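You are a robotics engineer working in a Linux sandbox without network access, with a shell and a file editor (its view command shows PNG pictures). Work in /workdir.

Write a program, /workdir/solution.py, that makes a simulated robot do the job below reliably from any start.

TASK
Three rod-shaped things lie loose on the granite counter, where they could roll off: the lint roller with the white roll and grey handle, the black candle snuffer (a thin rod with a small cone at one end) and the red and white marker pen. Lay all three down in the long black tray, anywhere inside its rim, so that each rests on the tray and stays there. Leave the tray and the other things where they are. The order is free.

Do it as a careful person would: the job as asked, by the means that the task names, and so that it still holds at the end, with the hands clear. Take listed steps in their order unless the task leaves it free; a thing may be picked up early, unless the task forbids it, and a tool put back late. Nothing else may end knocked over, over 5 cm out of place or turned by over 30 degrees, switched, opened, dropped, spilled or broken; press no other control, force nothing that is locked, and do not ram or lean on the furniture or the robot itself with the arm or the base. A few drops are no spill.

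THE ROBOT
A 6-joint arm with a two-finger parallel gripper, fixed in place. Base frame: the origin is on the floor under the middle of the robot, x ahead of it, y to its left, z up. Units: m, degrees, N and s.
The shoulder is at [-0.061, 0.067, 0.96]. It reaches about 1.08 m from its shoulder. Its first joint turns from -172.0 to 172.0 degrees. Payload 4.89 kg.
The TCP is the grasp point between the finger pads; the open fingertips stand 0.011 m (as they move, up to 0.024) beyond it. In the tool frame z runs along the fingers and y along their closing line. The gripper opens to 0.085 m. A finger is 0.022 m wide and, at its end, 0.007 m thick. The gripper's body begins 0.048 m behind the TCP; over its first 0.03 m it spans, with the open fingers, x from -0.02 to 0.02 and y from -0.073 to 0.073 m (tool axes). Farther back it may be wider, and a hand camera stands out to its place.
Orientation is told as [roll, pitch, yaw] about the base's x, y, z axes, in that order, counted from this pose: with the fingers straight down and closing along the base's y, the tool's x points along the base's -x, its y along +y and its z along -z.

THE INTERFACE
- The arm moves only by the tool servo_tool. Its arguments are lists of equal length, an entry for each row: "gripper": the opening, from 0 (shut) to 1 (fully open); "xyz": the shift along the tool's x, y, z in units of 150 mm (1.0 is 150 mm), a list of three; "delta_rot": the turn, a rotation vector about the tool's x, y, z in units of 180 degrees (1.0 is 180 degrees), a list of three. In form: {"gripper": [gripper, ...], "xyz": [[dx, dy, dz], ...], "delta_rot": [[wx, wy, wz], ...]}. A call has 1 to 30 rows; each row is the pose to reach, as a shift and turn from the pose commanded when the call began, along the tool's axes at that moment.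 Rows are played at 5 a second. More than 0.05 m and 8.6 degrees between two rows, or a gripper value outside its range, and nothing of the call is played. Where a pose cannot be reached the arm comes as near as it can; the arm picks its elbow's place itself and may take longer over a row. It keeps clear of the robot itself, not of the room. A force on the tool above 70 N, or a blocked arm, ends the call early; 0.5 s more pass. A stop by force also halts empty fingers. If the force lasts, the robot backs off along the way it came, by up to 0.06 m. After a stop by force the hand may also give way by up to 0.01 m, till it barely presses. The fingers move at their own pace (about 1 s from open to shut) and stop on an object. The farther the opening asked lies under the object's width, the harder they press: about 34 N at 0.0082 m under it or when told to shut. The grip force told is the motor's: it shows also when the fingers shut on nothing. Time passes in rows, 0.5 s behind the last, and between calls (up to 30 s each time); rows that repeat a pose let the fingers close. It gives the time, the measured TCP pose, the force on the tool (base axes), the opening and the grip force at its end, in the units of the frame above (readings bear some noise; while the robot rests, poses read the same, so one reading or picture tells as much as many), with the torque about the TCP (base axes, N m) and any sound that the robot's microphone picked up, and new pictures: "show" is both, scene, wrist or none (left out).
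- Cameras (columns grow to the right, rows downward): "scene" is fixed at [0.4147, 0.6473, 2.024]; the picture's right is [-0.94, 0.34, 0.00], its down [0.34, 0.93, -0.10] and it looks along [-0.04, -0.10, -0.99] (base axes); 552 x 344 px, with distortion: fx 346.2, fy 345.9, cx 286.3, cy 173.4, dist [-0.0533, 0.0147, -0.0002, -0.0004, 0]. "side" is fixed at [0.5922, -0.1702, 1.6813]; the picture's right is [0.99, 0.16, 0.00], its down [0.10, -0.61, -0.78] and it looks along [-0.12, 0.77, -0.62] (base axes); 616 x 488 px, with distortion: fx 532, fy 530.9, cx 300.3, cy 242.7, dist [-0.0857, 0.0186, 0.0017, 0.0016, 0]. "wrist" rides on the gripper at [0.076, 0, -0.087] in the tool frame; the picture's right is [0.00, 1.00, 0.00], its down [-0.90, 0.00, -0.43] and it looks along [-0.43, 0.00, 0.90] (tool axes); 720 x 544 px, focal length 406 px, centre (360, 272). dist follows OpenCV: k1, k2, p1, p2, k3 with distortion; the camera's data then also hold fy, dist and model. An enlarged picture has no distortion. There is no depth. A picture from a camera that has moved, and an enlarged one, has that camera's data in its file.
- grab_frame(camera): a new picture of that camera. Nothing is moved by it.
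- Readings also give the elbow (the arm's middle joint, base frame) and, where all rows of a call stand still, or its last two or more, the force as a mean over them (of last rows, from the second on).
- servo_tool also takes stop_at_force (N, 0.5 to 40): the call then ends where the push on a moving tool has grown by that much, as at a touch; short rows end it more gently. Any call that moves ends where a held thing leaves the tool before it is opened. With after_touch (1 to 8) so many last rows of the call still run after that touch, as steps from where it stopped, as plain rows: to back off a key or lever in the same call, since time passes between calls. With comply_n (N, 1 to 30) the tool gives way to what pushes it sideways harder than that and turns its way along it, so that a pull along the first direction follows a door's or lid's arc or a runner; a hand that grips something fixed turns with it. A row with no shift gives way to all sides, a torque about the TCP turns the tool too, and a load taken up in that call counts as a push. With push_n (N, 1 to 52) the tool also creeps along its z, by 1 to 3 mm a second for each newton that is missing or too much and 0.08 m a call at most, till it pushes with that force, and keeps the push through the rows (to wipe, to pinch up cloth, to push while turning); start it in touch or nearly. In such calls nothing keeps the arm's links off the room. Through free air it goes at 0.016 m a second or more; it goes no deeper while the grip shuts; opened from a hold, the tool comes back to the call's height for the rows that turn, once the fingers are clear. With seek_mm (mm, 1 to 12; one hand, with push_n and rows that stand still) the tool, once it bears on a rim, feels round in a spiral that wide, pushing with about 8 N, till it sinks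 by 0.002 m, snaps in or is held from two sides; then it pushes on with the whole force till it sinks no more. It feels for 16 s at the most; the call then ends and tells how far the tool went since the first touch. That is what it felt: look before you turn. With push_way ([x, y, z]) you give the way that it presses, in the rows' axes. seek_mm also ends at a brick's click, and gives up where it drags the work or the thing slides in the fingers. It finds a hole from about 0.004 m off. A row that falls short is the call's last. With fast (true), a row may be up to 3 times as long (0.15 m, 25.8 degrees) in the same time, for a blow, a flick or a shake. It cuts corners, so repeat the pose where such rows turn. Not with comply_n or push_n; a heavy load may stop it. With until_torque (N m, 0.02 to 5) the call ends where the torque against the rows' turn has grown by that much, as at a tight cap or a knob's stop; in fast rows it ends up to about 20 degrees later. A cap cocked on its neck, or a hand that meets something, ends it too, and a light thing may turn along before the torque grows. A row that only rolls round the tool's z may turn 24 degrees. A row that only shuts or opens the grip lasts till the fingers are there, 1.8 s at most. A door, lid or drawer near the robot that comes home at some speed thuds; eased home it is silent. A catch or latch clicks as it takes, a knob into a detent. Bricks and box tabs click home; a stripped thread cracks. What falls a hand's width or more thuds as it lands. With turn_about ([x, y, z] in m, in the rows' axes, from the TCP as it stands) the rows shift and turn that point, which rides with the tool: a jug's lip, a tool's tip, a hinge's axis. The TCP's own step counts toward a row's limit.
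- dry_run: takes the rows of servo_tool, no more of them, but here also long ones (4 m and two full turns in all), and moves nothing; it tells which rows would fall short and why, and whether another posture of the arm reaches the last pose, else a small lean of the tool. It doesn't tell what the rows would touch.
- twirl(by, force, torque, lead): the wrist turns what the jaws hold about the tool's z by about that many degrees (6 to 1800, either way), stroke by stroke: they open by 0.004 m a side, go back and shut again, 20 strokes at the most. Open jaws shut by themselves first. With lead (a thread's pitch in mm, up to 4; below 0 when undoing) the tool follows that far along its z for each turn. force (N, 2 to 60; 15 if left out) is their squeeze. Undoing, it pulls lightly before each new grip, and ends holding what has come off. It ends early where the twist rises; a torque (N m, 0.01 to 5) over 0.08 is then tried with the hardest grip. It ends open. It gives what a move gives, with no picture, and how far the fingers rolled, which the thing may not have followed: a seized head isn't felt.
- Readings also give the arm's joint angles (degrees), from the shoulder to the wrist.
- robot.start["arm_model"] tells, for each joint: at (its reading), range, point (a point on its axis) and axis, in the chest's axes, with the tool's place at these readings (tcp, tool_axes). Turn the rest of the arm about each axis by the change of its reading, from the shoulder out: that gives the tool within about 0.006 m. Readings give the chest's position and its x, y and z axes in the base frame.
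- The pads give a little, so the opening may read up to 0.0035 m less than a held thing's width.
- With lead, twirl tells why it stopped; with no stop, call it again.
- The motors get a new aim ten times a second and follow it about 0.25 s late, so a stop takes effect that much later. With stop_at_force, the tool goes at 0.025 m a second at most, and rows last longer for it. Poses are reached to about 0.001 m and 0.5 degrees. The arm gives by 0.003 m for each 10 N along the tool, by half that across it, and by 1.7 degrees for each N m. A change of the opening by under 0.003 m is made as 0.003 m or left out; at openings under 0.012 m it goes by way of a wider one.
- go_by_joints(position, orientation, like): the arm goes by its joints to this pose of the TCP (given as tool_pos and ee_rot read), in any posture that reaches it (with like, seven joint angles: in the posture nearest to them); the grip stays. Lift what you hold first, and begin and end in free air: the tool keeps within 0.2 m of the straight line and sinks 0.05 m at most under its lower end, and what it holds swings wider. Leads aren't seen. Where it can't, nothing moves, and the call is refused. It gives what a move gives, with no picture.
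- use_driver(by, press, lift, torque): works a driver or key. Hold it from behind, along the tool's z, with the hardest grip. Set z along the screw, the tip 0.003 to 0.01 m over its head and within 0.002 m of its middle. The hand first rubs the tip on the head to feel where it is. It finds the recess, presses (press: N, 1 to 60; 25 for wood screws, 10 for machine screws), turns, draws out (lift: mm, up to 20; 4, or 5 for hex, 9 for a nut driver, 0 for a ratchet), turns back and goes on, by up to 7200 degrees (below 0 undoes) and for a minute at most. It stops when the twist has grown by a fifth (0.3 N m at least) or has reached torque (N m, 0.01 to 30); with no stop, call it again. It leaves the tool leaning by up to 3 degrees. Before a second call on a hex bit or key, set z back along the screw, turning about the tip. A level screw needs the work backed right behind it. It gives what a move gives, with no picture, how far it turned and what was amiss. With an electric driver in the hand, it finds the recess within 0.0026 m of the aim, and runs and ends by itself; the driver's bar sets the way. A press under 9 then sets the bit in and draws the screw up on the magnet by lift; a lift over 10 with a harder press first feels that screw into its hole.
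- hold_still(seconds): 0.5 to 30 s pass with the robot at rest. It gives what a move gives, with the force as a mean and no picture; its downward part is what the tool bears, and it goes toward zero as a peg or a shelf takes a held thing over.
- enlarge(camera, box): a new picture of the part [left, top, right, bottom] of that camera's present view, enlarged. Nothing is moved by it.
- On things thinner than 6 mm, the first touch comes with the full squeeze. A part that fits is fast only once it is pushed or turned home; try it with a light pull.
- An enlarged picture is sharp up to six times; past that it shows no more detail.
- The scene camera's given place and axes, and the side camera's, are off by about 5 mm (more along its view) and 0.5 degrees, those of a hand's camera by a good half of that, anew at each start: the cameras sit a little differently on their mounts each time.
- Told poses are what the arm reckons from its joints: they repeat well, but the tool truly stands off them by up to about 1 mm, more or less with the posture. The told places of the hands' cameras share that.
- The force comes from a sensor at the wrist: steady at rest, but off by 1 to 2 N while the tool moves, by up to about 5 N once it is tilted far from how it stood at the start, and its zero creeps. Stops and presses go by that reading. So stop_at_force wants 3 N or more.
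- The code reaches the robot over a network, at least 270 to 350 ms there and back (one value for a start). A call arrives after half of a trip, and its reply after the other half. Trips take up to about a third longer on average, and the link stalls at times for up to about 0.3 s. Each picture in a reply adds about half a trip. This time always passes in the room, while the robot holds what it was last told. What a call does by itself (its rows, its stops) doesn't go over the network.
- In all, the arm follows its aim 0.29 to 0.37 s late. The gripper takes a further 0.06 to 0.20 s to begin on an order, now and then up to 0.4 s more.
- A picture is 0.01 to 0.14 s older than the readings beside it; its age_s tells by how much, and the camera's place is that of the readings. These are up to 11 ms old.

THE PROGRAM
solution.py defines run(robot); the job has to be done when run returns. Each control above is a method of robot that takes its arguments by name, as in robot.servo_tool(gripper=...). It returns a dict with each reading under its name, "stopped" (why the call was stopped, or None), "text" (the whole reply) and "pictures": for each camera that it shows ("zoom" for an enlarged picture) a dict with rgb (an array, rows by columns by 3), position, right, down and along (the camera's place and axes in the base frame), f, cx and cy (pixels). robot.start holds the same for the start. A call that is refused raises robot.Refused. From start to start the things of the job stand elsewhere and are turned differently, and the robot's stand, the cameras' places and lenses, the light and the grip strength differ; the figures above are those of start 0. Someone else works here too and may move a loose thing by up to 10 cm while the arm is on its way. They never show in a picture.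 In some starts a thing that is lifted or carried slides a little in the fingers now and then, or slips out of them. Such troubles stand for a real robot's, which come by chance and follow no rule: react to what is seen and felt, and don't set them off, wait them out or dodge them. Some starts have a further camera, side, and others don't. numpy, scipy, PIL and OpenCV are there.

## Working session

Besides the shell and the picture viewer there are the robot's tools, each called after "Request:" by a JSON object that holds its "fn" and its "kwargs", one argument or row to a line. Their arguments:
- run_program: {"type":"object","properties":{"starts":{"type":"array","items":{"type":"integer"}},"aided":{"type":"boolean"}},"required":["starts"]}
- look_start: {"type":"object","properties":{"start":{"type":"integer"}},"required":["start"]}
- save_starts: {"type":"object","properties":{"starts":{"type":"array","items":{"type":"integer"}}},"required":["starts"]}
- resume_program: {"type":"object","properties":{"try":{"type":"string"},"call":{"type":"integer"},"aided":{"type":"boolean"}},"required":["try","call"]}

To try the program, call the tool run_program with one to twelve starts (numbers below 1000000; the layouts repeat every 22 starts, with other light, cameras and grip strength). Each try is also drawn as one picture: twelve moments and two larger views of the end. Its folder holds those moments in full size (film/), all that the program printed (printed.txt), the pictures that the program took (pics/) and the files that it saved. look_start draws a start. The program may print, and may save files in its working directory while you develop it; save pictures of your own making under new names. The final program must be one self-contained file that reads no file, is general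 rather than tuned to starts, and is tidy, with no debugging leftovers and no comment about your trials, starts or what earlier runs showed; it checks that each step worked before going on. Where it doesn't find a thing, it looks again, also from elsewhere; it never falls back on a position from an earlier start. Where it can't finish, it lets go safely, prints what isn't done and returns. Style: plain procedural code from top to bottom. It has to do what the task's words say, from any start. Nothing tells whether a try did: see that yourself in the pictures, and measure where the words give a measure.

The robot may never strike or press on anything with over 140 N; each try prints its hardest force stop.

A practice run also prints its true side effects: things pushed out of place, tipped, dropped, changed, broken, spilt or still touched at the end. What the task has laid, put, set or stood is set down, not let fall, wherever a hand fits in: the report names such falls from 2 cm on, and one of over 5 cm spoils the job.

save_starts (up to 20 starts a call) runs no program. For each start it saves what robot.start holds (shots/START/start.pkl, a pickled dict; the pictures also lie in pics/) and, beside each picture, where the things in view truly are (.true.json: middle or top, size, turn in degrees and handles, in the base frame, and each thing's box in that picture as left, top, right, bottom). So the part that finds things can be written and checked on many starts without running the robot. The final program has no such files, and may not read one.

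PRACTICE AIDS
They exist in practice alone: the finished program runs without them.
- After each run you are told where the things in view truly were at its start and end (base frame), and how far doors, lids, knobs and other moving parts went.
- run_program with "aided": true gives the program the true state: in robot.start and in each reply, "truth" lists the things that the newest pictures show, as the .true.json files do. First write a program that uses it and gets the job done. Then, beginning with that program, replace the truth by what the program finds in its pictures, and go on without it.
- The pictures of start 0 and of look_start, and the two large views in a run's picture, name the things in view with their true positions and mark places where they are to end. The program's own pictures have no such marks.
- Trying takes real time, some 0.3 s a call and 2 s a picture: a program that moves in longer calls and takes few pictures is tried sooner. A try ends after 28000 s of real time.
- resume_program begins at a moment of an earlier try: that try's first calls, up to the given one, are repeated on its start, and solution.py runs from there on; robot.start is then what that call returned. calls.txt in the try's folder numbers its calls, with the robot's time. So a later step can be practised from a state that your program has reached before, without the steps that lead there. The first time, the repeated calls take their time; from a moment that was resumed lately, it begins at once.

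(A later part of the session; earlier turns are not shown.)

```bash
cd /workdir && cat src/d_plan.py src/e_move.py
```

```text
# ---------------------------------------------------------------- planning


def between(corners):
    """Poses at short steps along straight legs through the corners."""
    legs = []
    for start, goal in zip(corners, corners[1:]):
        steps = max(np.linalg.norm(goal[:3] - start[:3]) / 0.012, abs(goal[3:] - start[3:]).max() / (5 * DEG))
        legs.append(np.linspace(start, goal, int(steps) + 2))
    return np.vstack(legs)


def plan_route(world, start, goal, gap, without=(), load=None):
    """The poses to pass on the way to the goal, straight or by a detour; None if there is no way."""
    prisms = obstacles(world, without)
    wanted = min(0.008, robot_room(np.array([start, goal]), gap, prisms, load).min() - 0.001)
    if robot_room(between([start, goal]), gap, prisms, load).min() >= wanted:
        return [goal]
    rises = (0, 0.03, 0.07, 0.15) if load is None else (0, 0.03)
    shifts = np.array(list(itertools.product((0, -0.06, 0.06), (0, -0.04, 0.04, -0.1, -0.2), rises)))
    shifts = turned(world["counter"], shifts[np.argsort(np.linalg.norm(shifts, axis=1) + 3 * shifts[:, 2])])
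    routes = []
    for shift, way, turns in itertools.product(shifts, (0.5, 0.25, 0.75, 0.05, 0.95), ((0, 0), (1, 1), (0, 1))):
        vias = [start + np.array([way] * 3 + [turn] * 3) * (goal - start) + np.r_[shift, 0, 0, 0] for turn in turns]
        if load is None or local(world["counter"], vias[0][:3])[1] > 0.04:
            routes.append([start, *vias, goal])
    routes = np.array(routes).reshape(-1, 4, 6)
    for share, leg in itertools.product((0.5, 0.8, 0.2), (1, 0, 2)):
        if len(routes):
            poses = routes[:, leg] + share * (routes[:, leg + 1] - routes[:, leg])
            routes = routes[robot_room(poses, gap, prisms, load) >= wanted]
    for route in routes[:40]:
        if robot_room(between(route), gap, prisms, load).min() >= wanted:
            return list(route[1:])
    return None


def width_at(name, spot):
    return 2 * axis_at(name, spot)[2]


def release_gap(width):
    return max(width + 0.009, 0.014)


def facing_out(poses):
    """The same poses, with their yaws counted near the direction in which the arm reaches."""
    ahead = np.arctan2(poses[..., 1], poses[..., 0])
    poses[..., 3] = ahead + wrap(poses[..., 3] - ahead)
    return poses


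def grip_poses(name, place, grips):
    """The hand's poses that hold the rod at its place by the grips (n, 5) of one spot."""
    _, yaw, roll, pitch, setback = grips.T
    point, way, _ = axis_at(name, grips[0, 0])
    x, y, z = turned(place, way)
    square = np.arctan2(y, x) + np.arcsin(np.clip(z / np.hypot(x, y) * np.tan(roll) * np.cos(yaw), -1, 1))
    poses = np.c_[np.tile(placed(place, [point]), (len(grips), 1)), square + yaw, roll, pitch]
    return backed_off(facing_out(poses), setback[:, None])


def poses_for(slots, place, pose):
    """The hand's poses that bring a thing to the slots, if at this pose it holds it at this place."""
    turn = axes_of(slots) @ axes_of(place).T
    angles = Rotation.from_matrix(turn @ tool_axes(pose) @ FINGERS_DOWN).as_euler("ZXY")
    return facing_out(np.c_[slots[:, :3] + turn @ (pose[:3] - place[:3]), angles])


def load_of(name, place, pose):
    """The balls of the rod in the tool frame, when the hand at this pose holds it at this place."""
    balls = balls_of(name)
    balls[:, :3] = (placed(place, balls[:, :3]) - pose[:3]) @ tool_axes(pose)
    return balls


def list_grips(world, name, without=()):
    """Distinct ways to take the rod, the best first: dicts of cost, grip, opening, pose and load."""
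    place, others = world[name], obstacles(world, [name, *without])
    deepest, found = min(0.018, nearest_rest(name, place)[0] + 0.004), []
    for spot, spare in itertools.product(SPOTS[name], (0.018, 0.009)):
        width = width_at(name, spot)
        gap = max(width + spare, 0.014)
        grips = np.array(list(itertools.product([spot], (0, np.pi), ROLLS, PITCHES, [0])))
        poses = grip_poses(name, place, grips)
        lowest = poses[:, 2] - np.maximum(tip_drop(poses, gap), tip_drop(poses, width))
        setback = (ground_under(world, poses) + TIP_CLEARANCE - lowest) / -tool_axes(poses)[:, 2, 2]
        grips[:, 4] = np.maximum(setback, tip_depth(width) - deepest)
        bite = np.maximum(tip_depth(width) - grips[:, 4], 1e-4)
        poses = grip_poses(name, place, grips)
        free = np.min([robot_room(backed_off(poses, back), gap, others) for back in (0, 0.02, 0.045)]
                      + [robot_room(backed_off(poses, HOVER), FULL_GAP, others),
                         robot_room(raised(poses, CARRY_HEIGHTS[0]), width, others),
                         room(on_hand(poses, hand_balls(gap)), prisms_of(name, place))], 0)
        cost = (tightness(free) + 25 * abs(spot - SPOTS[name][0]) + 60 * (0.018 - spare) + 0.006 / bite
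                + 3 * grips[:, 2] ** 2 + 2 * grips[:, 3] ** 2)
        found += [{"name": name, "cost": cost[i], "grip": grips[i], "width": width, "gap": gap, "pose": poses[i]}
                  for i in np.flatnonzero((free > LEAST_ROOM) & (bite > 0.0015))]
    distinct = []
    for way in sorted(found, key=lambda way: way["cost"]):
        if len(distinct) < 24 and all(abs(way["grip"] - other["grip"]).dot([0, 1, 1.2, 1, 0]) > 0.16 for other in distinct):
            distinct.append(dict(way, load=load_of(name, place, way["pose"])))
    return distinct


def list_slots(world, name, others):
    """Places for the rod in the tray, its balls and the fingertips' at each, and what each place costs."""
    balls = balls_of(name)
    reach = TRAY_INNER[0] - (abs(balls[:, 0]) + balls[:, 3]).max() - 0.016
    yaws = np.add.outer((0, 180), (-6, -3, 0, 3, 6)).ravel() * DEG
    slots = spread_over(raised(world["tray"], TRAY_FLOOR), np.linspace(-reach, reach, 5), np.linspace(-0.03, 0.03, 11),
                        yaws, nearest_rest(name, world[name]))
    point, _, radius = axis_at(name, SPOTS[name][0])
    beside = np.outer((-1, 1), Rotation.from_euler("x", -slots[0, 5]).apply([0, radius + 0.005, 0]))
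    balls = np.vstack([balls, np.c_[point + beside, (0.008, 0.008)]])
    balls = np.concatenate([placed(slots, balls[:, :3]), np.tile(balls[:, 3:], (len(slots), 1, 1))], -1)
    free = room(balls, others)
    cost = tightness(free)
    if name == "lint roller":  # best at the near end, so that it need not pass over the others
        distance = np.linalg.norm(slots[:, :2] - world[name][:2], axis=1)
        cost += 10 * (distance - distance.min())
    fit = free >= min(0.006, free.max() - 0.002)
    return slots[fit], balls[fit].astype(np.float32), cost[fit]


def list_layings(world, name, ways, others):
    """What it costs to lay the rod in each slot by each way of holding it, and the hand's pose for that."""
    slots, balls, slot_cost = list_slots(world, name, others)
    held, costs, poses = [], [], []
    for way in ways:
        lean = way["grip"][2] * np.cos(way["grip"][1])
        for spin in sorted({0, lean, 2 * lean}) if name in ROUND else [0]:
            pose = poses_for(slots, world[name] + [0, 0, 0, 0, 0, spin], way["pose"])
            fall = np.maximum(COUNTER_Z + TRAY_FLOOR + tip_drop(pose, release_gap(way["width"])) - pose[:, 2], 0)
            pose[:, 2] += fall
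            free = np.minimum(robot_room(pose, release_gap(way["width"]), others, way["load"]),
                              robot_room(raised(pose, CARRY_HEIGHTS[1]), way["width"], others))
            cost = way["cost"] + slot_cost + tightness(free) + 3 * pose[:, 4] ** 2 + 0.3 * abs(pose[:, 3] - way["pose"][3])
            held.append(way)
            costs.append(np.where((fall < 0.01) & (free > LEAST_ROOM), cost + 600 * fall, NO_WAY))
            poses.append(pose)
    return {"slots": slots, "balls": balls, "ways": held, "costs": np.array(costs), "poses": np.array(poses)}


def cost_of_the_rest(layings):
    """For each slot of the first rod, the cost of the best way to lay the later rods beside it."""
    total = np.zeros([len(laying["slots"]) for laying in layings], np.float32)
    for i, later in enumerate(layings[1:], 1):
        total += later["costs"].min(0).reshape([-1 if k == i else 1 for k in range(len(layings))])
        xs, ys, _, radii = np.moveaxis(later["balls"], -1, 0)
        for j, earlier in enumerate(layings[:i]):
            apart = np.ones((total.shape[j], total.shape[i]), np.float32)
            for x, y, _, radius in earlier["balls"][:, :-2].transpose(1, 2, 0)[..., None, None]:
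                apart = np.minimum(apart, (np.sqrt((x - xs) ** 2 + (y - ys) ** 2) - radius - radii).min(-1))
            total += tightness(apart).reshape([total.shape[k] if k in (i, j) else 1 for k in range(len(layings))])
    return total.reshape(len(total), -1).min(1)


def plan_carry(world, way, goal):
    """The lowest clear route for the held rod to a pose right above the goal; None if there is none."""
    name, start, load, width = way["name"], way["pose"], way["load"], way["width"]
    others = obstacles(world, [name])
    underside = (on_hand(start[None], load)[0, :, 2] - load[:, 3]).min() - COUNTER_Z
    for height in CARRY_HEIGHTS:
        lifted, above = raised(start, max(height - underside, 0.015)), raised(goal, height - TRAY_FLOOR)
        lifts = robot_room(between([start, lifted]), width, others, load)
        sinks = robot_room(between([above, goal]), width, others, load)
        if lifts.min() < min(lifts[0], LEAST_ROOM) - 0.001 or sinks.min() < 0.001:
            return None
        route = min(lifts[-1], sinks[0]) > 0.005 and plan_route(world, lifted, above, width, [name], load)
        if route:
            return [lifted] + route
    return None


def plan_transfer(world, name, ways, later):
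    """The best of the ways to hold the rod, with its slot, route and last pose; None if none will do."""
    others = obstacles(world, [name, *later])
    layings = [list_layings(world, name, ways, others)] if ways else []
    for other in later:
        grips = list_grips(world, other, RODS)
        layings += [list_layings(world, other, grips, others)] if ways and grips else []
    if not layings:
        return None
    first = layings[0]
    costs = np.where(first["costs"] < NO_WAY, first["costs"] + cost_of_the_rest(layings), np.inf)
    plans = []
    for _ in range(25):
        row, slot = np.unravel_index(np.argmin(costs), costs.shape)
        if len(plans) == 4 or costs[row, slot] >= min([plan["cost"] for plan in plans], default=np.inf):
            break
        way, goal = first["ways"][row], first["poses"][row, slot]
        route = plan_carry(world, way, goal)
        if route:
            extra_height = max(pose[2] for pose in route) - goal[2] - CARRY_HEIGHTS[0]
            plans.append(dict(way, cost=costs[row, slot] + 40 * max(extra_height, 0), slot=first["slots"][slot],
                              route=route, goal=goal))
        costs[row, abs(first["poses"][row] - goal).dot([1, 1, 0, 0.1, 0, 0]) < 0.06] = np.inf
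    return min(plans, key=lambda plan: plan["cost"], default=None)

# ---------------------------------------------------------------- moving


def hand_pose(job):
    reading = job["reading"]
    yaw, roll, pitch = Rotation.from_euler("xyz", reading["ee_rot"], degrees=True).as_euler("ZXY")
    bearing = reading["joint angles"][0] * DEG
    return np.r_[reading["tool_pos"], bearing + wrap(yaw - bearing), roll, pitch]


def play(job, poses, gaps, **options):
    """Send the poses as rows; tells whether all of them were played."""
    gaps = np.broadcast_to(gaps, len(poses))
    for first in range(0, len(poses), 30):
        here, rows = hand_pose(job), poses[first:first + 30]
        axes = tool_axes(here)
        try:
            job["reading"] = job["robot"].servo_tool(
                gripper=(gaps[first:first + 30] / FULL_GAP).tolist(),
                xyz=((rows[:, :3] - here[:3]) @ axes / 0.15).tolist(),
                delta_rot=(Rotation.from_matrix(axes.T @ tool_axes(rows)).as_rotvec() / np.pi).tolist(),
                **options)
        except job["robot"].Refused as refusal:
            print("A move was refused:", refusal)
            return False
        if job["reading"]["stopped"]:
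            return False
    return True


def move(job, goal, gap, step=0.04, **options):
    """Go straight to the goal, starting and ending softly, by at most this step in a row."""
    start = hand_pose(job)
    turn = np.linalg.norm(goal[3:] - start[3:]) + abs(goal[4:] - start[4:]).max()
    rows = max(np.linalg.norm(goal[:3] - start[:3]) / step, turn / (7.5 * DEG))
    speeds = np.ones(int(rows) + 3)
    speeds[[0, -1]], speeds[[1, -2]] = 0.3, 0.7
    shares = np.r_[np.cumsum(speeds) / speeds.sum(), 1]
    return play(job, start + shares[:, None] * (goal - start), gap, **options)


def follow(job, route, gap, step=0.04):
    return all(abs(pose - hand_pose(job)).max() < 0.004 or move(job, pose, gap, step) for pose in route)


def set_gap(job, gaps):
    """Stand still and take the fingers through these openings."""
    play(job, np.tile(hand_pose(job), (len(gaps), 1)), np.array(gaps))


def travel(job, world, goal):
    """Take the open, empty hand to the goal; tells whether it got there."""
    route = plan_route(world, hand_pose(job), goal, FULL_GAP)
    return bool(route) and follow(job, route, FULL_GAP)


def take_picture(job):
    picture = job["robot"].grab_frame(camera="wrist")["pictures"]["wrist"]
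    return dict(picture, pose=hand_pose(job), gap=job["reading"]["finger_gap"])


def look_from(job, world, lookouts, back=0.0):
    """Take a picture from each of the lookouts that the hand can get to, keeping this far back from it."""
    counter, spots = world["counter"], np.array(lookouts, float)
    poses = np.c_[placed(counter, spots[:, :3]), counter[3] + (90 + spots[:, 3]) * DEG, 0 * spots[:, 3], spots[:, 4] * DEG]
    poses = backed_off(facing_out(poses), back)
    poses = poses[robot_room(poses, FULL_GAP, obstacles(world)) > 0.005]
    return [take_picture(job) for pose in poses if travel(job, world, pose)]
```

```bash
cd /workdir && cat src/f_job.py src/x_log.py src/z_drop.py; cat rl.py; cat runs/010_start13/trace.txt | cut -c1-330; ls runs/010_start13
```

```text
# ---------------------------------------------------------------- the job
# The world holds the place of each thing that has been found.


def find_counter(job, world):
    """Place the counter roughly, without moving; tells whether it was found."""
    robot, views = job["robot"], []
    places = np.vstack([spread_over(np.array([0, 0, COUNTER_Z, yaw, 0, 0]), np.arange(-0.3, 0.31, 0.03),
                                    np.arange(0.4, 1.0, 0.025), [0]) for yaw in np.arange(0, 360, 3) * DEG])
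    for camera in ["scene", *robot.start["pictures"]]:
        views.append(view_of(robot.grab_frame(camera=camera)["pictures"][camera]))
        place, score = climb("counter", search("counter", places, views, 0.008), views, [(0.016, 40), *STAGES[:2]])
        if score > FOUND["counter"]:
            world["counter"] = place
            return True
    return False


def survey(job, world):
    """Look over the counter and place all things anew, looking from more sides where that is needed."""
    pictures = look_from(job, world, LOOKOUTS) or [take_picture(job)]
    first = "mount" not in job
    if first:
        job["mount"] = calibrate(pictures, world["counter"])
    views, further = [view_of(picture, job["mount"]) for picture in pictures], None
    if first:
        shifts = np.arange(-0.04, 0.041, 0.01)
        around = spread_over(world["counter"], shifts, shifts, np.arange(-2, 3) * DEG)
        world["counter"], _ = climb("counter", around, views, STAGES)
    for name in [*STANDING, "tray", *RODS]:
        place, score = locate(world, name, views)
        if score < FOUND[name] and further is None:
            further = look_from(job, world, FURTHER_LOOKOUTS)
            views += [view_of(picture, job["mount"]) for picture in further]
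            place, score = locate(world, name, views)
        world[name] = place
        if name in RODS and tuple(place[4:]) != RESTS[name][0][1:]:
            spot = local(world["counter"], place[:3])
            closer = look_from(job, world, [(*spot, *angles) for angles in CLOSER_LOOKS], 0.17)
            world[name], score = locate(world, name, views + [view_of(picture, job["mount"]) for picture in closer])
        if score < FOUND[name]:
            del world[name]


def unchanged(job, world, wanted, load=()):
    """Whether a new picture shows the wanted thing at its place, and no other clearly away from its own."""
    views = [view_of(take_picture(job), job["mount"], load)]
    shifts = np.arange(-0.11, 0.111, 0.01)
    for name, place in world.items():
        if name != "counter" and not (len(load) and name in RODS):
            yaws = [0] if name in STANDING else np.arange(-42, 43, 7) * DEG
            around = spread_over(place * [1, 1, 1, 1, 0, 0], shifts, shifts, yaws, (0, *place[4:]))
            _, there = climb(name, search(name, around, views, 0.004), views, STAGES[1:])
            _, here = climb(name, place[None], views, STAGES[-1:])
            if there > here + (0.12 if name == wanted else 0.3):
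                return False
    return True


def next_plan(job, world):
    """The plan for the next rod that can be laid; None if there is none."""
    if "tray" not in world:
        return None
    left = [name for name in RODS if name in world and not (name in job["laid"] and lies_in_tray(world, name))]
    for name in sorted(left, key=lambda name: -ground_under(world, world[name])):
        ways = list_grips(world, name)
        for way, missed in itertools.product(ways, job["missed"]):
            way["cost"] += 2 * (abs(way["pose"] - missed).dot([1, 1, 1, 0.1, 0.1, 0.1]) < 0.015)
        plan = plan_transfer(world, name, ways, [other for other in left if other != name and not lies_in_tray(world, other)])
        if plan:
            return plan
    return None


def holds(job, plan):
    return abs(job["reading"]["finger_gap"] - plan["width"]) < max(0.3 * plan["width"], 0.003)


def let_go(job, world, gap):
    """Open the fingers a little, draw them back as far as there is room, and open them fully."""
    set_gap(job, [gap, gap])
    here = hand_pose(job)
    ways_out = np.array([backed_off(here, HOVER), backed_off(here, 0.06), raised(here, 0.05), backed_off(here, 0.03)])
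    move(job, ways_out[np.minimum(robot_room(ways_out, FULL_GAP, obstacles(world)), 0.006).argmax()], gap, 0.015)
    set_gap(job, [FULL_GAP])


def take(job, world, plan):
    """Go to the rod and grip it; tells whether it is held as planned."""
    name, gap = plan["name"], plan["gap"]
    if travel(job, world, backed_off(plan["pose"], HOVER)) and unchanged(job, world, name):
        set_gap(job, [gap])
        if move(job, plan["pose"], gap, 0.005, stop_at_force=6) and unchanged(job, world, name):
            set_gap(job, [0, 0])
            if holds(job, plan) and unchanged(job, world, name):
                return True
        let_go(job, world, gap)
    job["missed"].append(plan["pose"])
    return False


def set_down(job, plan, goal):
    """Lower the held rod until it bears; tells whether that was near the goal."""
    move(job, raised(goal, 0.008), 0, 0.005, stop_at_force=4)
    if holds(job, plan):
        move(job, raised(goal, -0.012), 0, 0.001, stop_at_force=3)
    return holds(job, plan) and hand_pose(job)[2] < goal[2] + 0.015


def put_back(job, world, plan):
    """Set the held rod down where it was taken or, with no way back, right below the hand."""
    route = plan_carry(world, dict(plan, pose=hand_pose(job)), plan["pose"])
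    if route:
        follow(job, route, 0, 0.025)
    below = hand_pose(job)
    below[2] = plan["pose"][2]
    if holds(job, plan):
        set_down(job, plan, below)


def lay(job, world, plan):
    """Carry the held rod to its slot and set it down; tells whether all went as planned."""
    name = plan["name"]
    job["laid"].discard(name)
    arrived = follow(job, plan["route"], 0, 0.025) and unchanged(job, world, "tray", plan["load"])
    if arrived and set_down(job, plan, plan["goal"]):
        world[name] = plan["slot"]
        job["laid"].add(name)
    elif holds(job, plan):
        put_back(job, world, plan)
    let_go(job, world, release_gap(plan["width"]))
    return name in job["laid"] and unchanged(job, world, name)


def run(robot):
    job, world = {"robot": robot, "reading": robot.start, "laid": set(), "missed": []}, {}
    if not find_counter(job, world):
        print("Not done: the counter was not found, so nothing was laid in the tray.")
        return
    survey(job, world)
    stuck = 0
    for _ in range(ROUNDS):
        plan = next_plan(job, world)
        if not plan:
            stuck += 1
            if stuck > 3 or all(lies_in_tray(world, name) for name in RODS):
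                break
            if stuck > 1:  # what is in the tray may be in the way, so it is laid anew
                job["laid"].clear()
        while plan and take(job, world, plan) and lay(job, world, plan):
            plan = next_plan(job, world)
        survey(job, world)
    for name in ["tray", *RODS]:
        if name not in world:
            print(f"Not done: the {name} was not found.")
        elif name in RODS:
            print(f"The {name} lies in the tray." if lies_in_tray(world, name) else f"Not done: the {name} does not lie in the tray.")
import pickle, time
np.set_printoptions(precision=4, suppress=True, linewidth=200)
NAMES = {"long black tray": "tray", "tall cookie tin": "cookie tin", "pottery penguin": "penguin"}
LOG, TAG, TRUTH = [], ["start"], {}
TRACE = open('trace.txt', 'w')


def say(*a):
    print(*a, file=TRACE, flush=True)


def brief(world):
    c = world["counter"]
    return "; ".join(f"{n[:4]} {(local(c, p[:3]) * 1000).round()} {(np.r_[wrap(p[3] - c[3]), p[4], wrap(p[5])] / DEG).round()}" for n, p in world.items() if n != "counter")


def traced(f):
    def g(job, *a, **k):
        what = a[1] if f.__name__ == "unchanged" else ""
        TAG.append(f.__name__ + " " + what); t = time.process_time(); n0 = len(LOG); SCORES.clear()
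        out = f(job, *a, **k)
        TAG.pop(); r = job["reading"]; shown = out
        if isinstance(out, dict):
            shown = f'{out["name"]} c={out["cost"]:.1f} grip {out["grip"]} gap {out["gap"]:.3f} pose {out["pose"]} slot {local(a[0]["tray"], out["slot"][:3])[:2]} h {max(p[2] for p in out["route"]) - out["pose"][2]:.3f}'
        if f.__name__ == "survey":
            shown = f"pics {n0}-{len(LOG)} " + brief(a[0]) + " scores " + " ".join(f"{n[:4]} {s:.2f}" for n, s in LOCATED)
            LOCATED.clear()
        if f.__name__ == "unchanged":
            shown = f"{out} pic {n0} " + " ".join(f"{a[0][:4]} {b[1]:.2f}/{a[1]:.2f}" for a, b in zip(SCORES[::2], SCORES[1::2]))
        say(" " * len(TAG) + f"[{r['time_s']}] {f.__name__} {what} -> {shown} | gap {r['finger_gap']} F {r['contact_force']} z {r['tool_pos'][2]} cpu {time.process_time() - t:.1f}")
        return out
    return g


_take_picture, _play, _run, _climb, _locate = take_picture, play, run, climb, locate
SCORES, LOCATED = [], []


def climb(name, *a, **k):
    out = _climb(name, *a, **k)
    SCORES.append((name, out[1]))
    return out


def locate(world, name, views):
    out = _locate(world, name, views)
    LOCATED.append((name, out[1]))
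    return out


def take_picture(job):
    r = job["robot"].grab_frame(camera="wrist")
    p = dict(r["pictures"]["wrist"], pose=hand_pose(job), gap=job["reading"]["finger_gap"])
    TRUTH.update({NAMES.get(t["name"], t["name"]): t for t in r.get("truth", [])})
    LOG.append(dict(tag=TAG[-1], pic=dict(p, rgb=cv2.imencode(".png", p["rgb"])[1]), truth=r.get("truth", []), pose=p["pose"], gap=p["gap"],
                    world={k: np.array(v) for k, v in WORLD[0].items()}))
    return p


def play(job, poses, gaps, **options):
    out = _play(job, poses, gaps, **options)
    if not out:
        say("      stopped:", str(job["reading"]["stopped"])[:60], job["reading"]["contact_force"], "short by", (poses[-1] - hand_pose(job))[:3])
    return out


WORLD, JOB = [{}], [{}]
_find_counter = find_counter


def find_counter(job, world):
    WORLD[0], JOB[0] = world, job
    return _find_counter(job, world)


def run(robot):
    global survey, unchanged, next_plan, take, lay, set_down, put_back
    survey, unchanged, next_plan, take, lay, set_down, put_back = map(traced, (survey, unchanged, next_plan, take, lay, set_down, put_back))
    try:
        _run(robot)
    finally:
        pickle.dump(dict(log=LOG, world=WORLD[0], mount=JOB[0].get("mount")), open("log.pkl", "wb"))

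RNG = [None]


def lay(job, world, plan):
    if RNG[0] is None:
        RNG[0] = np.random.default_rng(int(abs(job["mount"]).sum() * 1e7))
    rng, name = RNG[0], plan["name"]
    route = plan["route"]
    follow(job, route[:-1], 0, 0.025)
    here = hand_pose(job)
    far = np.linalg.norm(route[-1][:2] - here[:2])
    goal = route[-1] + (here - route[-1]) * min(1, rng.uniform(0.02, 0.22) / far)
    if name == "candle snuffer" and rng.random() < 0.6:
        goal = goal + [0, 0, 0.01, 0, rng.choice([-1, 1]) * 0.55 - goal[4] * 0, 0]
        if robot_room(goal[None], 0.03, obstacles(world, [name]))[0] < 0.005:
            goal[4] = route[-1][4]
    if holds(job, plan):
        move(job, goal, 0, 0.025)
    TAG.append("drop " + name)
    take_picture(job)
    let_go(job, world, plan["width"] + 0.02)
    take_picture(job)
    TAG.pop()
    job["laid"].add(name)
    world[name] = plan["slot"]
    return False


def lies_in_tray(world, name):
    return name in JOB[0]["laid"]


JOB = [None]
_survey = survey


def survey(job, world):
    JOB[0] = job
    _survey(job, world)
exec(open('t_see.py').read())
exec(''.join(open(f'src/{f}.py').read() for f in ('d_plan','e_move','f_job')))
import sys,glob
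def runlog(d):
    D=pickle.load(open(glob.glob(f'runs/{d}/log.pkl')[0],'rb'))
    for e in D['log']: e['pic']['rgb']=cv2.imdecode(e['pic']['rgb'],1)
    return D['log'],D['mount'],D['world']
def cf(w,p): c=w['counter']; return f"{(local(c,p[:3])*1000).round()} {(np.r_[wrap(p[3]-c[3]),p[4],wrap(p[5])]/DEG).round()}"
 [21.0] survey  -> pics 0-5 cook [-261.  123.    0.] [0. 0. 0.]; peng [281. 173.   0.] [0. 0. 0.]; tray [299.  75.   0.] [-0.  0.  0.]; mark [42. 93.  9.] [90.  0.  0.]; cand [-114.   39.   28.] [ -5. -13.   0.]; lint [-94. 166.  25.] [14.  0.  0.] scores cook 0.46 peng 0.36 tray 0.64 mark 0.69 cand 0.68 lint 0.71 | gap 0.0851 F
 [21.0] next_plan  -> marker pen c=6.2 grip [0.     0.     0.     0.     0.0164] gap 0.035 pose [0.5217 0.6359 0.9594 0.7855 0.     0.    ] slot [ 0.1053 -0.018 ] h 0.040 | gap 0.0851 F [0.3, 0.0, 0.2] z 1.1934 cpu 2.5
  [40.3] unchanged marker pen -> True pic 5 cook 0.20/0.20 peng 0.20/0.28 tray 0.38/0.42 mark 0.59/0.60 cand 0.41/0.41 lint 0.48/0.48 | gap 0.0851 F [0.1, 0.0, -0.4] z 1.0501 cpu 0.6
  [48.8] unchanged marker pen -> True pic 6 cook 0.20/0.20 peng 0.20/0.21 tray 0.28/0.29 mark 0.58/0.58 cand 0.31/0.32 lint 0.22/0.23 | gap 0.0347 F [0.3, -0.4, 1.0] z 0.9596 cpu 0.6
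  [52.0] unchanged marker pen -> True pic 7 cook 0.20/0.20 peng 0.20/0.22 tray 0.31/0.30 mark 0.57/0.57 cand 0.32/0.32 lint 0.22/0.24 | gap 0.0164 F [0.5, -0.4, 0.8] z 0.9596 cpu 0.5
 [52.0] take  -> True | gap 0.0164 F [0.5, -0.4, 0.8] z 0.9596 cpu 1.8
  [64.0] unchanged tray -> True pic 8 cook 0.20/0.20 peng 0.20/0.20 tray 0.33/0.33 | gap 0.0164 F [-0.4, 0.0, 0.5] z 0.9996 cpu 0.3
      stopped: stopped in row 13: the force on the tool changed by as much  [0.2, -0.1, 1.4] short by [ 0.0001 -0.0005 -0.0121]
  [71.1] set_down  -> True | gap 0.0164 F [0.2, -0.1, 1.4] z 0.9635 cpu 0.0
  [77.5] unchanged marker pen -> True pic 9 cook 0.20/0.20 peng 0.21/0.24 tray 0.46/0.47 mark 0.61/0.62 cand 0.20/0.20 lint 0.20/0.20 | gap 0.0848 F [0.3, 0.2, 0.0] z 1.0534 cpu 0.5
 [77.5] lay  -> True | gap 0.0848 F [0.3, 0.2, 0.0] z 1.0534 cpu 0.9
 [77.5] next_plan  -> candle snuffer c=3.9 grip [0.015  0.     0.     0.     0.0059] gap 0.022 pose [ 0.3828  0.6968  0.9712 -0.8655  0.      0.    ] slot [0.0653 0.03  ] h 0.046 | gap 0.0848 F [0.3, 0.2, 0.0] z 1.0534 cpu 0.8
  [83.6] unchanged candle snuffer -> True pic 10 cook 0.20/0.20 peng 0.20/0.21 tray 0.32/0.35 mark 0.20/0.20 cand 0.56/0.56 lint 0.50/0.49 | gap 0.0848 F [0.8, 0.1, 0.6] z 1.0608 cpu 0.5
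  [92.0] unchanged candle snuffer -> False pic 11 cook 0.20/0.20 peng 0.20/0.20 tray 0.20/0.23 mark 0.20/0.20 cand 0.11/0.28 | gap 0.022 F [-0.2, -0.4, 1.2] z 0.9714 cpu 0.5
 [99.2] take  -> False | gap 0.0851 F [0.1, -0.4, -0.3] z 1.0614 cpu 1.0
 [120.4] survey  -> pics 12-17 cook [-260.  123.    0.] [0. 0. 0.]; peng [281. 173.   0.] [0. 0. 0.]; tray [298.  75.   0.] [-0.  0.  0.]; mark [404.  56.  13.] [6. 0. 0.]; cand [-22.  74.  28.] [ -1. -13.   0.]; lint [-94. 166.  25.] [14.  0.  0.] scores cook 0.48 peng 0.36 tray 0.63 mark 0.69 cand 0.64 lint 0.72 | gap 0.0851 F
 [120.4] next_plan  -> candle snuffer c=3.8 grip [0.015  0.     0.     0.     0.0059] gap 0.022 pose [ 0.4737  0.6575  0.9712 -0.7996  0.      0.    ] slot [0.0653 0.03  ] h 0.046 | gap 0.0851 F [0.3, 1.1, -0.1] z 1.1951 cpu 0.7
  [134.6] unchanged candle snuffer -> True pic 17 cook 0.20/0.20 peng 0.20/0.21 tray 0.38/0.38 mark 0.20/0.24 cand 0.57/0.57 lint 0.50/0.50 | gap 0.0851 F [-0.2, 0.1, 0.2] z 1.0605 cpu 0.5
  [142.9] unchanged candle snuffer -> True pic 18 cook 0.20/0.20 peng 0.20/0.20 tray 0.19/0.26 mark 0.20/0.20 cand 0.53/0.53 lint 0.34/0.34 | gap 0.0223 F [0.1, 0.1, 0.0] z 0.9712 cpu 0.4
  [145.8] unchanged candle snuffer -> True pic 19 cook 0.20/0.20 peng 0.20/0.20 tray 0.20/0.25 mark 0.20/0.20 cand 0.33/0.42 lint 0.34/0.34 | gap 0.0049 F [0.1, 0.1, 0.0] z 0.9712 cpu 0.5
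 [145.8] take  -> True | gap 0.0049 F [0.1, 0.1, 0.0] z 0.9712 cpu 1.5
  [155.5] unchanged tray -> True pic 20 cook 0.20/0.20 peng 0.27/0.29 tray 0.33/0.34 | gap 0.0049 F [-0.6, 0.1, -0.4] z 1.0102 cpu 0.4
      stopped: stopped in row 13: the force on the tool changed by as much  [0.5, -0.3, 1.0] short by [ 0.0003  0.0005 -0.0119]
  [162.6] set_down  -> True | gap 0.0049 F [0.5, -0.3, 1.0] z 0.9751 cpu 0.0
  [169.4] unchanged candle snuffer -> True pic 21 cook 0.20/0.20 peng 0.32/0.37 tray 0.49/0.49 mark 0.58/0.58 cand 0.54/0.54 lint 0.20/0.20 | gap 0.0851 F [0.5, -0.5, -0.3] z 1.0649 cpu 0.5
 [169.4] lay  -> True | gap 0.0851 F [0.5, -0.5, -0.3] z 1.0649 cpu 0.9
 [169.4] next_plan  -> lint roller c=2.2 grip [ 0.03    0.      0.2443 -0.1745  0.005 ] gap 0.070 pose [ 0.5018  0.7673  0.9643 -0.546   0.2443 -0.1745] slot [-0.0581  0.    ] h 0.041 | gap 0.0851 F [0.5, -0.5, -0.3] z 1.0649 cpu 0.3
  [176.6] unchanged lint roller -> True pic 22 cook 0.20/0.20 peng 0.19/0.20 tray 0.29/0.30 mark 0.20/0.24 cand 0.20/0.30 lint 0.52/0.52 | gap 0.0851 F [1.3, 0.1, -0.5] z 1.0495 cpu 0.5
  [184.5] unchanged lint roller -> True pic 23 cook 0.20/0.20 peng 0.20/0.20 tray 0.20/0.22 mark 0.20/0.20 cand 0.20/0.20 lint 0.40/0.40 | gap 0.0704 F [1.0, 0.3, 0.2] z 0.9643 cpu 0.6
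  [187.6] unchanged lint roller -> True pic 24 cook 0.20/0.20 peng 0.20/0.20 tray 0.20/0.23 mark 0.20/0.20 cand 0.20/0.20 lint 0.37/0.37 | gap 0.0517 F [1.0, 0.4, 0.0] z 0.9645 cpu 0.5
 [187.6] take  -> True | gap 0.0517 F [1.0, 0.4, 0.0] z 0.9645 cpu 1.7
  [197.2] unchanged tray -> True pic 25 cook 0.20/0.20 peng 0.20/0.23 tray 0.32/0.32 | gap 0.0517 F [-0.1, 0.5, -0.7] z 1.0061 cpu 0.4
      stopped: stopped in row 11: the force on the tool changed by as much  [0.7, 0.5, 0.6] short by [-0.0001  0.0002 -0.0124]
  [204.0] set_down  -> True | gap 0.0517 F [0.7, 0.5, 0.6] z 0.9688 cpu 0.0
  [210.4] unchanged lint roller -> True pic 26 cook 0.20/0.21 peng 0.25/0.24 tray 0.37/0.39 mark 0.20/0.20 cand 0.28/0.32 lint 0.47/0.47 | gap 0.0851 F [0.0, 0.4, 0.0] z 1.0577 cpu 0.4
 [210.4] lay  -> True | gap 0.0851 F [0.0, 0.4, 0.0] z 1.0577 cpu 0.9
 [210.4] next_plan  -> None | gap 0.0851 F [0.0, 0.4, 0.0] z 1.0577 cpu 0.0
 [232.2] survey  -> pics 27-32 cook [-261.  123.    0.] [0. 0. 0.]; peng [281. 173.   0.] [0. 0. 0.]; tray [298.  75.   0.] [0. 0. 0.]; mark [404.  56.  13.] [6. 0. 0.]; cand [364. 104.  32.] [ -4. -13.   0.]; lint [240.  72.  29.] [-177.    0.    0.] scores cook 0.47 peng 0.36 tray 0.64 mark 0.67 cand 0.58 lint 0.65 | gap 0.085
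 [232.2] next_plan  -> None | gap 0.0851 F [0.1, 0.8, 0.2] z 1.1941 cpu 0.0
calls.txt
film
film.png
log.pkl
pics
printed.txt
solution.py
trace.txt
```

Request:
{"fn": "run_program", "kwargs": {
  "starts": [14,15,16,17,18,19,20,21,25,31,33]
}}

```text
start 14: the program ran to its end; ended at 241 s after 94 calls; force stops 0; side effects: none; picture: runs/011_start14/film.png
truly, at the start (base frame, m): candle snuffer middle [0.453, 0.664, 0.956], turned -27.0 degrees; black tray top [0.743, 0.388, 0.938], turned -45.0 degrees; lint roller middle [0.584, 0.744, 0.96], turned -50.0 degrees; marker pen middle [0.577, 0.583, 0.943], turned 45.0 degrees; left stocking holder middle [0.838, -0.137, 0.893], turned -45.0 degrees; stocking loop middle [0.814, -0.163, 0.844], turned -46.0 degrees
truly, at the end (base frame, m): candle snuffer middle [0.81, 0.366, 0.96], turned -47.0 degrees; black tray top [0.743, 0.388, 0.938], turned -45.0 degrees; lint roller middle [0.704, 0.429, 0.964], turned 138.0 degrees; marker pen middle [0.805, 0.301, 0.947], turned -39.0 degrees; long black tray middle [0.743, 0.388, 0.945], turned -45.0 degrees; pottery penguin middle [0.799, 0.471, 0.994], turned -75.0 degrees
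The marker pen lies in the tray.
The candle snuffer lies in the tray.
The lint roller lies in the tray.

start 15: the program ran to its end; ended at 193 s after 76 calls; force stops 0; side effects: none; picture: runs/011_start15/film.png
truly, at the start (base frame, m): candle snuffer middle [0.428, 0.76, 0.956], turned -45.0 degrees; black tray top [0.779, 0.423, 0.938], turned -45.0 degrees; lint roller middle [0.582, 0.783, 0.96], turned -46.0 degrees; marker pen middle [0.572, 0.623, 0.943], turned -85.0 degrees
truly, at the end (base frame, m): candle snuffer middle [0.805, 0.357, 0.96], turned -42.0 degrees; black tray top [0.779, 0.423, 0.938], turned -45.0 degrees; lint roller middle [0.74, 0.466, 0.964], turned 132.0 degrees; marker pen middle [0.866, 0.361, 0.947], turned -51.0 degrees; long black tray middle [0.779, 0.423, 0.945], turned -45.0 degrees; pottery penguin middle [0.836, 0.505, 0.994], turned -75.0 degrees
The marker pen lies in the tray.
The candle snuffer lies in the tray.
The lint roller lies in the tray.

start 16: the program ran to its end; ended at 180 s after 72 calls; force stops 0; side effects: none; picture: runs/011_start16/film.png
truly, at the start (base frame, m): candle snuffer middle [0.476, 0.739, 0.956], turned -34.0 degrees; black tray top [0.751, 0.451, 0.938], turned -45.0 degrees; lint roller middle [0.543, 0.8, 0.96], turned -45.0 degrees; marker pen middle [0.585, 0.646, 0.943], turned 45.0 degrees
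truly, at the end (base frame, m): candle snuffer middle [0.819, 0.427, 0.96], turned -48.0 degrees; black tray top [0.751, 0.451, 0.938], turned -45.0 degrees; lint roller middle [0.715, 0.499, 0.964], turned 135.0 degrees; marker pen middle [0.812, 0.366, 0.947], turned 141.0 degrees; long black tray middle [0.751, 0.451, 0.945], turned -45.0 degrees; pottery penguin middle [0.807, 0.533, 0.994], turned -75.0 degrees
The marker pen lies in the tray.
The candle snuffer lies in the tray.
The lint roller lies in the tray.

start 17: the program ran to its end; ended at 186 s after 74 calls; force stops 0; side effects: none; picture: runs/011_start17/film.png
truly, at the start (base frame, m): candle snuffer middle [0.327, 0.719, 0.956], turned -45.0 degrees; black tray top [0.678, 0.383, 0.938], turned -45.0 degrees; lint roller middle [0.588, 0.682, 0.96], turned 155.0 degrees; marker pen middle [0.45, 0.561, 0.943], turned 144.0 degrees; cookie tin lid middle [0.317, 0.814, 1.155], turned -45.0 degrees; tall cookie tin middle [0.317, 0.814, 1.048], turned -45.0 degrees
truly, at the end (base frame, m): candle snuffer middle [0.747, 0.357, 0.96], turned -48.0 degrees; black tray top [0.678, 0.383, 0.938], turned -45.0 degrees; lint roller middle [0.642, 0.429, 0.964], turned 135.0 degrees; marker pen middle [0.741, 0.297, 0.947], turned 141.0 degrees; long black tray middle [0.678, 0.383, 0.945], turned -45.0 degrees; pottery penguin middle [0.734, 0.465, 0.994], turned -75.0 degrees
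The marker pen lies in the tray.
The candle snuffer lies in the tray.
The lint roller lies in the tray.

start 18: the program ran to its end; ended at 182 s after 73 calls; force stops 0; side effects: none; picture: runs/011_start18/film.png
truly, at the start (base frame, m): candle snuffer middle [0.311, 0.736, 0.956], turned -45.0 degrees; black tray top [0.662, 0.399, 0.938], turned -45.0 degrees; lint roller middle [0.453, 0.658, 0.96], turned 43.0 degrees; marker pen middle [0.496, 0.593, 0.943], turned 45.0 degrees; cookie tin lid middle [0.301, 0.83, 1.155], turned -45.0 degrees; tall cookie tin middle [0.301, 0.83, 1.048], turned -45.0 degrees
truly, at the end (base frame, m): candle snuffer middle [0.731, 0.376, 0.96], turned -47.0 degrees; black tray top [0.662, 0.399, 0.938], turned -45.0 degrees; lint roller middle [0.621, 0.443, 0.964], turned 138.0 degrees; marker pen middle [0.724, 0.314, 0.947], turned -39.0 degrees; long black tray middle [0.662, 0.399, 0.945], turned -45.0 degrees; pottery penguin middle [0.717, 0.482, 0.994], turned -75.0 degrees
The marker pen lies in the tray.
The candle snuffer lies in the tray.
The lint roller lies in the tray.

start 19: the program ran to its end; ended at 388 s after 160 calls; force stops 0; side effects: none; picture: runs/011_start19/film.png
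truly, at the start (base frame, m): candle snuffer middle [0.399, 0.789, 0.956], turned -45.0 degrees; black tray top [0.75, 0.453, 0.938], turned -45.0 degrees; lint roller middle [0.542, 0.802, 0.96], turned -45.0 degrees; marker pen middle [0.623, 0.678, 0.943], turned 58.0 degrees
truly, at the end (base frame, m): candle snuffer middle [0.807, 0.395, 0.96], turned -40.0 degrees; black tray top [0.738, 0.411, 0.938], turned -38.0 degrees; lint roller middle [0.693, 0.448, 0.964], turned 145.0 degrees; marker pen middle [0.81, 0.331, 0.947], turned -32.0 degrees; long black tray middle [0.738, 0.411, 0.945], turned -38.0 degrees; pottery penguin middle [0.805, 0.535, 0.994], turned -75.0 degrees
The marker pen lies in the tray.
The candle snuffer lies in the tray.
The lint roller lies in the tray.

start 20: the program ran to its end; ended at 230 s after 91 calls; force stops 0; side effects: none; picture: runs/011_start20/film.png
truly, at the start (base frame, m): candle snuffer middle [0.372, 0.745, 0.956], turned -45.0 degrees; black tray top [0.723, 0.409, 0.938], turned -45.0 degrees; lint roller middle [0.515, 0.758, 0.96], turned -45.0 degrees; marker pen middle [0.53, 0.578, 0.943], turned 23.0 degrees; long black tray middle [0.723, 0.409, 0.945], turned -45.0 degrees; pottery penguin middle [0.779, 0.491, 0.994], turned -75.0 degrees
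truly, at the end (base frame, m): candle snuffer middle [0.79, 0.385, 0.96], turned -48.0 degrees; black tray top [0.723, 0.409, 0.938], turned -45.0 degrees; lint roller middle [0.683, 0.451, 0.964], turned 138.0 degrees; marker pen middle [0.784, 0.32, 0.947], turned -40.0 degrees; long black tray middle [0.723, 0.409, 0.945], turned -45.0 degrees; pottery penguin middle [0.779, 0.491, 0.994], turned -75.0 degrees
The marker pen lies in the tray.
The candle snuffer lies in the tray.
The lint roller lies in the tray.

start 21: the program ran to its end; ended at 177 s after 73 calls; force stops 0; side effects: none; picture: runs/011_start21/film.png
truly, at the start (base frame, m): candle snuffer middle [0.356, 0.761, 0.956], turned -45.0 degrees; black tray top [0.707, 0.425, 0.938], turned -45.0 degrees; lint roller middle [0.499, 0.774, 0.96], turned -45.0 degrees; marker pen middle [0.512, 0.612, 0.943], turned 26.0 degrees
truly, at the end (base frame, m): candle snuffer middle [0.774, 0.403, 0.96], turned -48.0 degrees; black tray top [0.707, 0.425, 0.938], turned -45.0 degrees; lint roller middle [0.666, 0.463, 0.964], turned 139.0 degrees; marker pen middle [0.769, 0.338, 0.947], turned -39.0 degrees; long black tray middle [0.707, 0.425, 0.945], turned -45.0 degrees; pottery penguin middle [0.763, 0.507, 0.994], turned -75.0 degrees
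The marker pen lies in the tray.
The candle snuffer lies in the tray.
The lint roller lies in the tray.

start 25: the program ran to its end; ended at 168 s after 71 calls; force stops 0; side effects: none; picture: runs/011_start25/film.png
truly, at the start (base frame, m): candle snuffer middle [0.382, 0.695, 0.956], turned 129.0 degrees; black tray top [0.643, 0.605, 0.938], turned -138.0 degrees; lint roller middle [0.541, 0.835, 0.96], turned -136.0 degrees; marker pen middle [0.554, 0.684, 0.943], turned -113.0 degrees
truly, at the end (base frame, m): candle snuffer middle [0.706, 0.623, 0.96], turned 45.0 degrees; black tray top [0.643, 0.605, 0.938], turned -137.0 degrees; lint roller middle [0.599, 0.567, 0.964], turned -141.0 degrees; marker pen middle [0.708, 0.691, 0.947], turned -144.0 degrees; pottery penguin middle [0.751, 0.518, 0.994], turned -75.0 degrees; long black tray middle [0.643, 0.605, 0.945], turned -137.0 degrees
The marker pen lies in the tray.
The candle snuffer lies in the tray.
The lint roller lies in the tray.

start 31: the program ran to its end; ended at 770 s after 283 calls; force stops 0; side effects: none; picture: runs/011_start31/film.png
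truly, at the start (base frame, m): candle snuffer middle [0.36, 0.687, 0.956], turned -45.0 degrees; black tray top [0.711, 0.35, 0.938], turned -45.0 degrees; lint roller middle [0.519, 0.626, 0.96], turned 46.0 degrees; marker pen middle [0.576, 0.577, 0.943], turned 26.0 degrees; cookie tin lid middle [0.35, 0.781, 1.155], turned -45.0 degrees; tall cookie tin middle [0.35, 0.781, 1.048], turned -45.0 degrees
truly, at the end (base frame, m): candle snuffer middle [0.743, 0.293, 0.945], turned -27.0 degrees; black tray top [0.711, 0.35, 0.938], turned -45.0 degrees; lint roller middle [0.707, 0.348, 0.964], turned -39.0 degrees; marker pen middle [0.649, 0.437, 0.948], turned -39.0 degrees; long black tray middle [0.711, 0.35, 0.945], turned -45.0 degrees; pottery penguin middle [0.767, 0.432, 0.994], turned -75.0 degrees; ceramic cottage middle [0.674, 0.67, 1.354], turned -45.0 degrees
The marker pen lies in the tray.
The candle snuffer lies in the tray.
The lint roller lies in the tray.

start 33: the program ran to its end; ended at 302 s after 114 calls; force stops 0; side effects: none; picture: runs/011_start33/film.png
truly, at the start (base frame, m): candle snuffer middle [0.506, 0.662, 0.956], turned -127.0 degrees; black tray top [0.822, 0.309, 0.938], turned -45.0 degrees; lint roller middle [0.718, 0.652, 0.96], turned -132.0 degrees; marker pen middle [0.596, 0.496, 0.943], turned -173.0 degrees
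truly, at the end (base frame, m): candle snuffer middle [0.826, 0.267, 0.96], turned -42.0 degrees; black tray top [0.822, 0.309, 0.938], turned -45.0 degrees; lint roller middle [0.78, 0.352, 0.964], turned 132.0 degrees; marker pen middle [0.911, 0.25, 0.947], turned 128.0 degrees; long black tray middle [0.822, 0.309, 0.945], turned -45.0 degrees; pottery penguin middle [0.878, 0.392, 0.994], turned -75.0 degrees
The marker pen lies in the tray.
The candle snuffer lies in the tray.
The lint roller lies in the tray.
```

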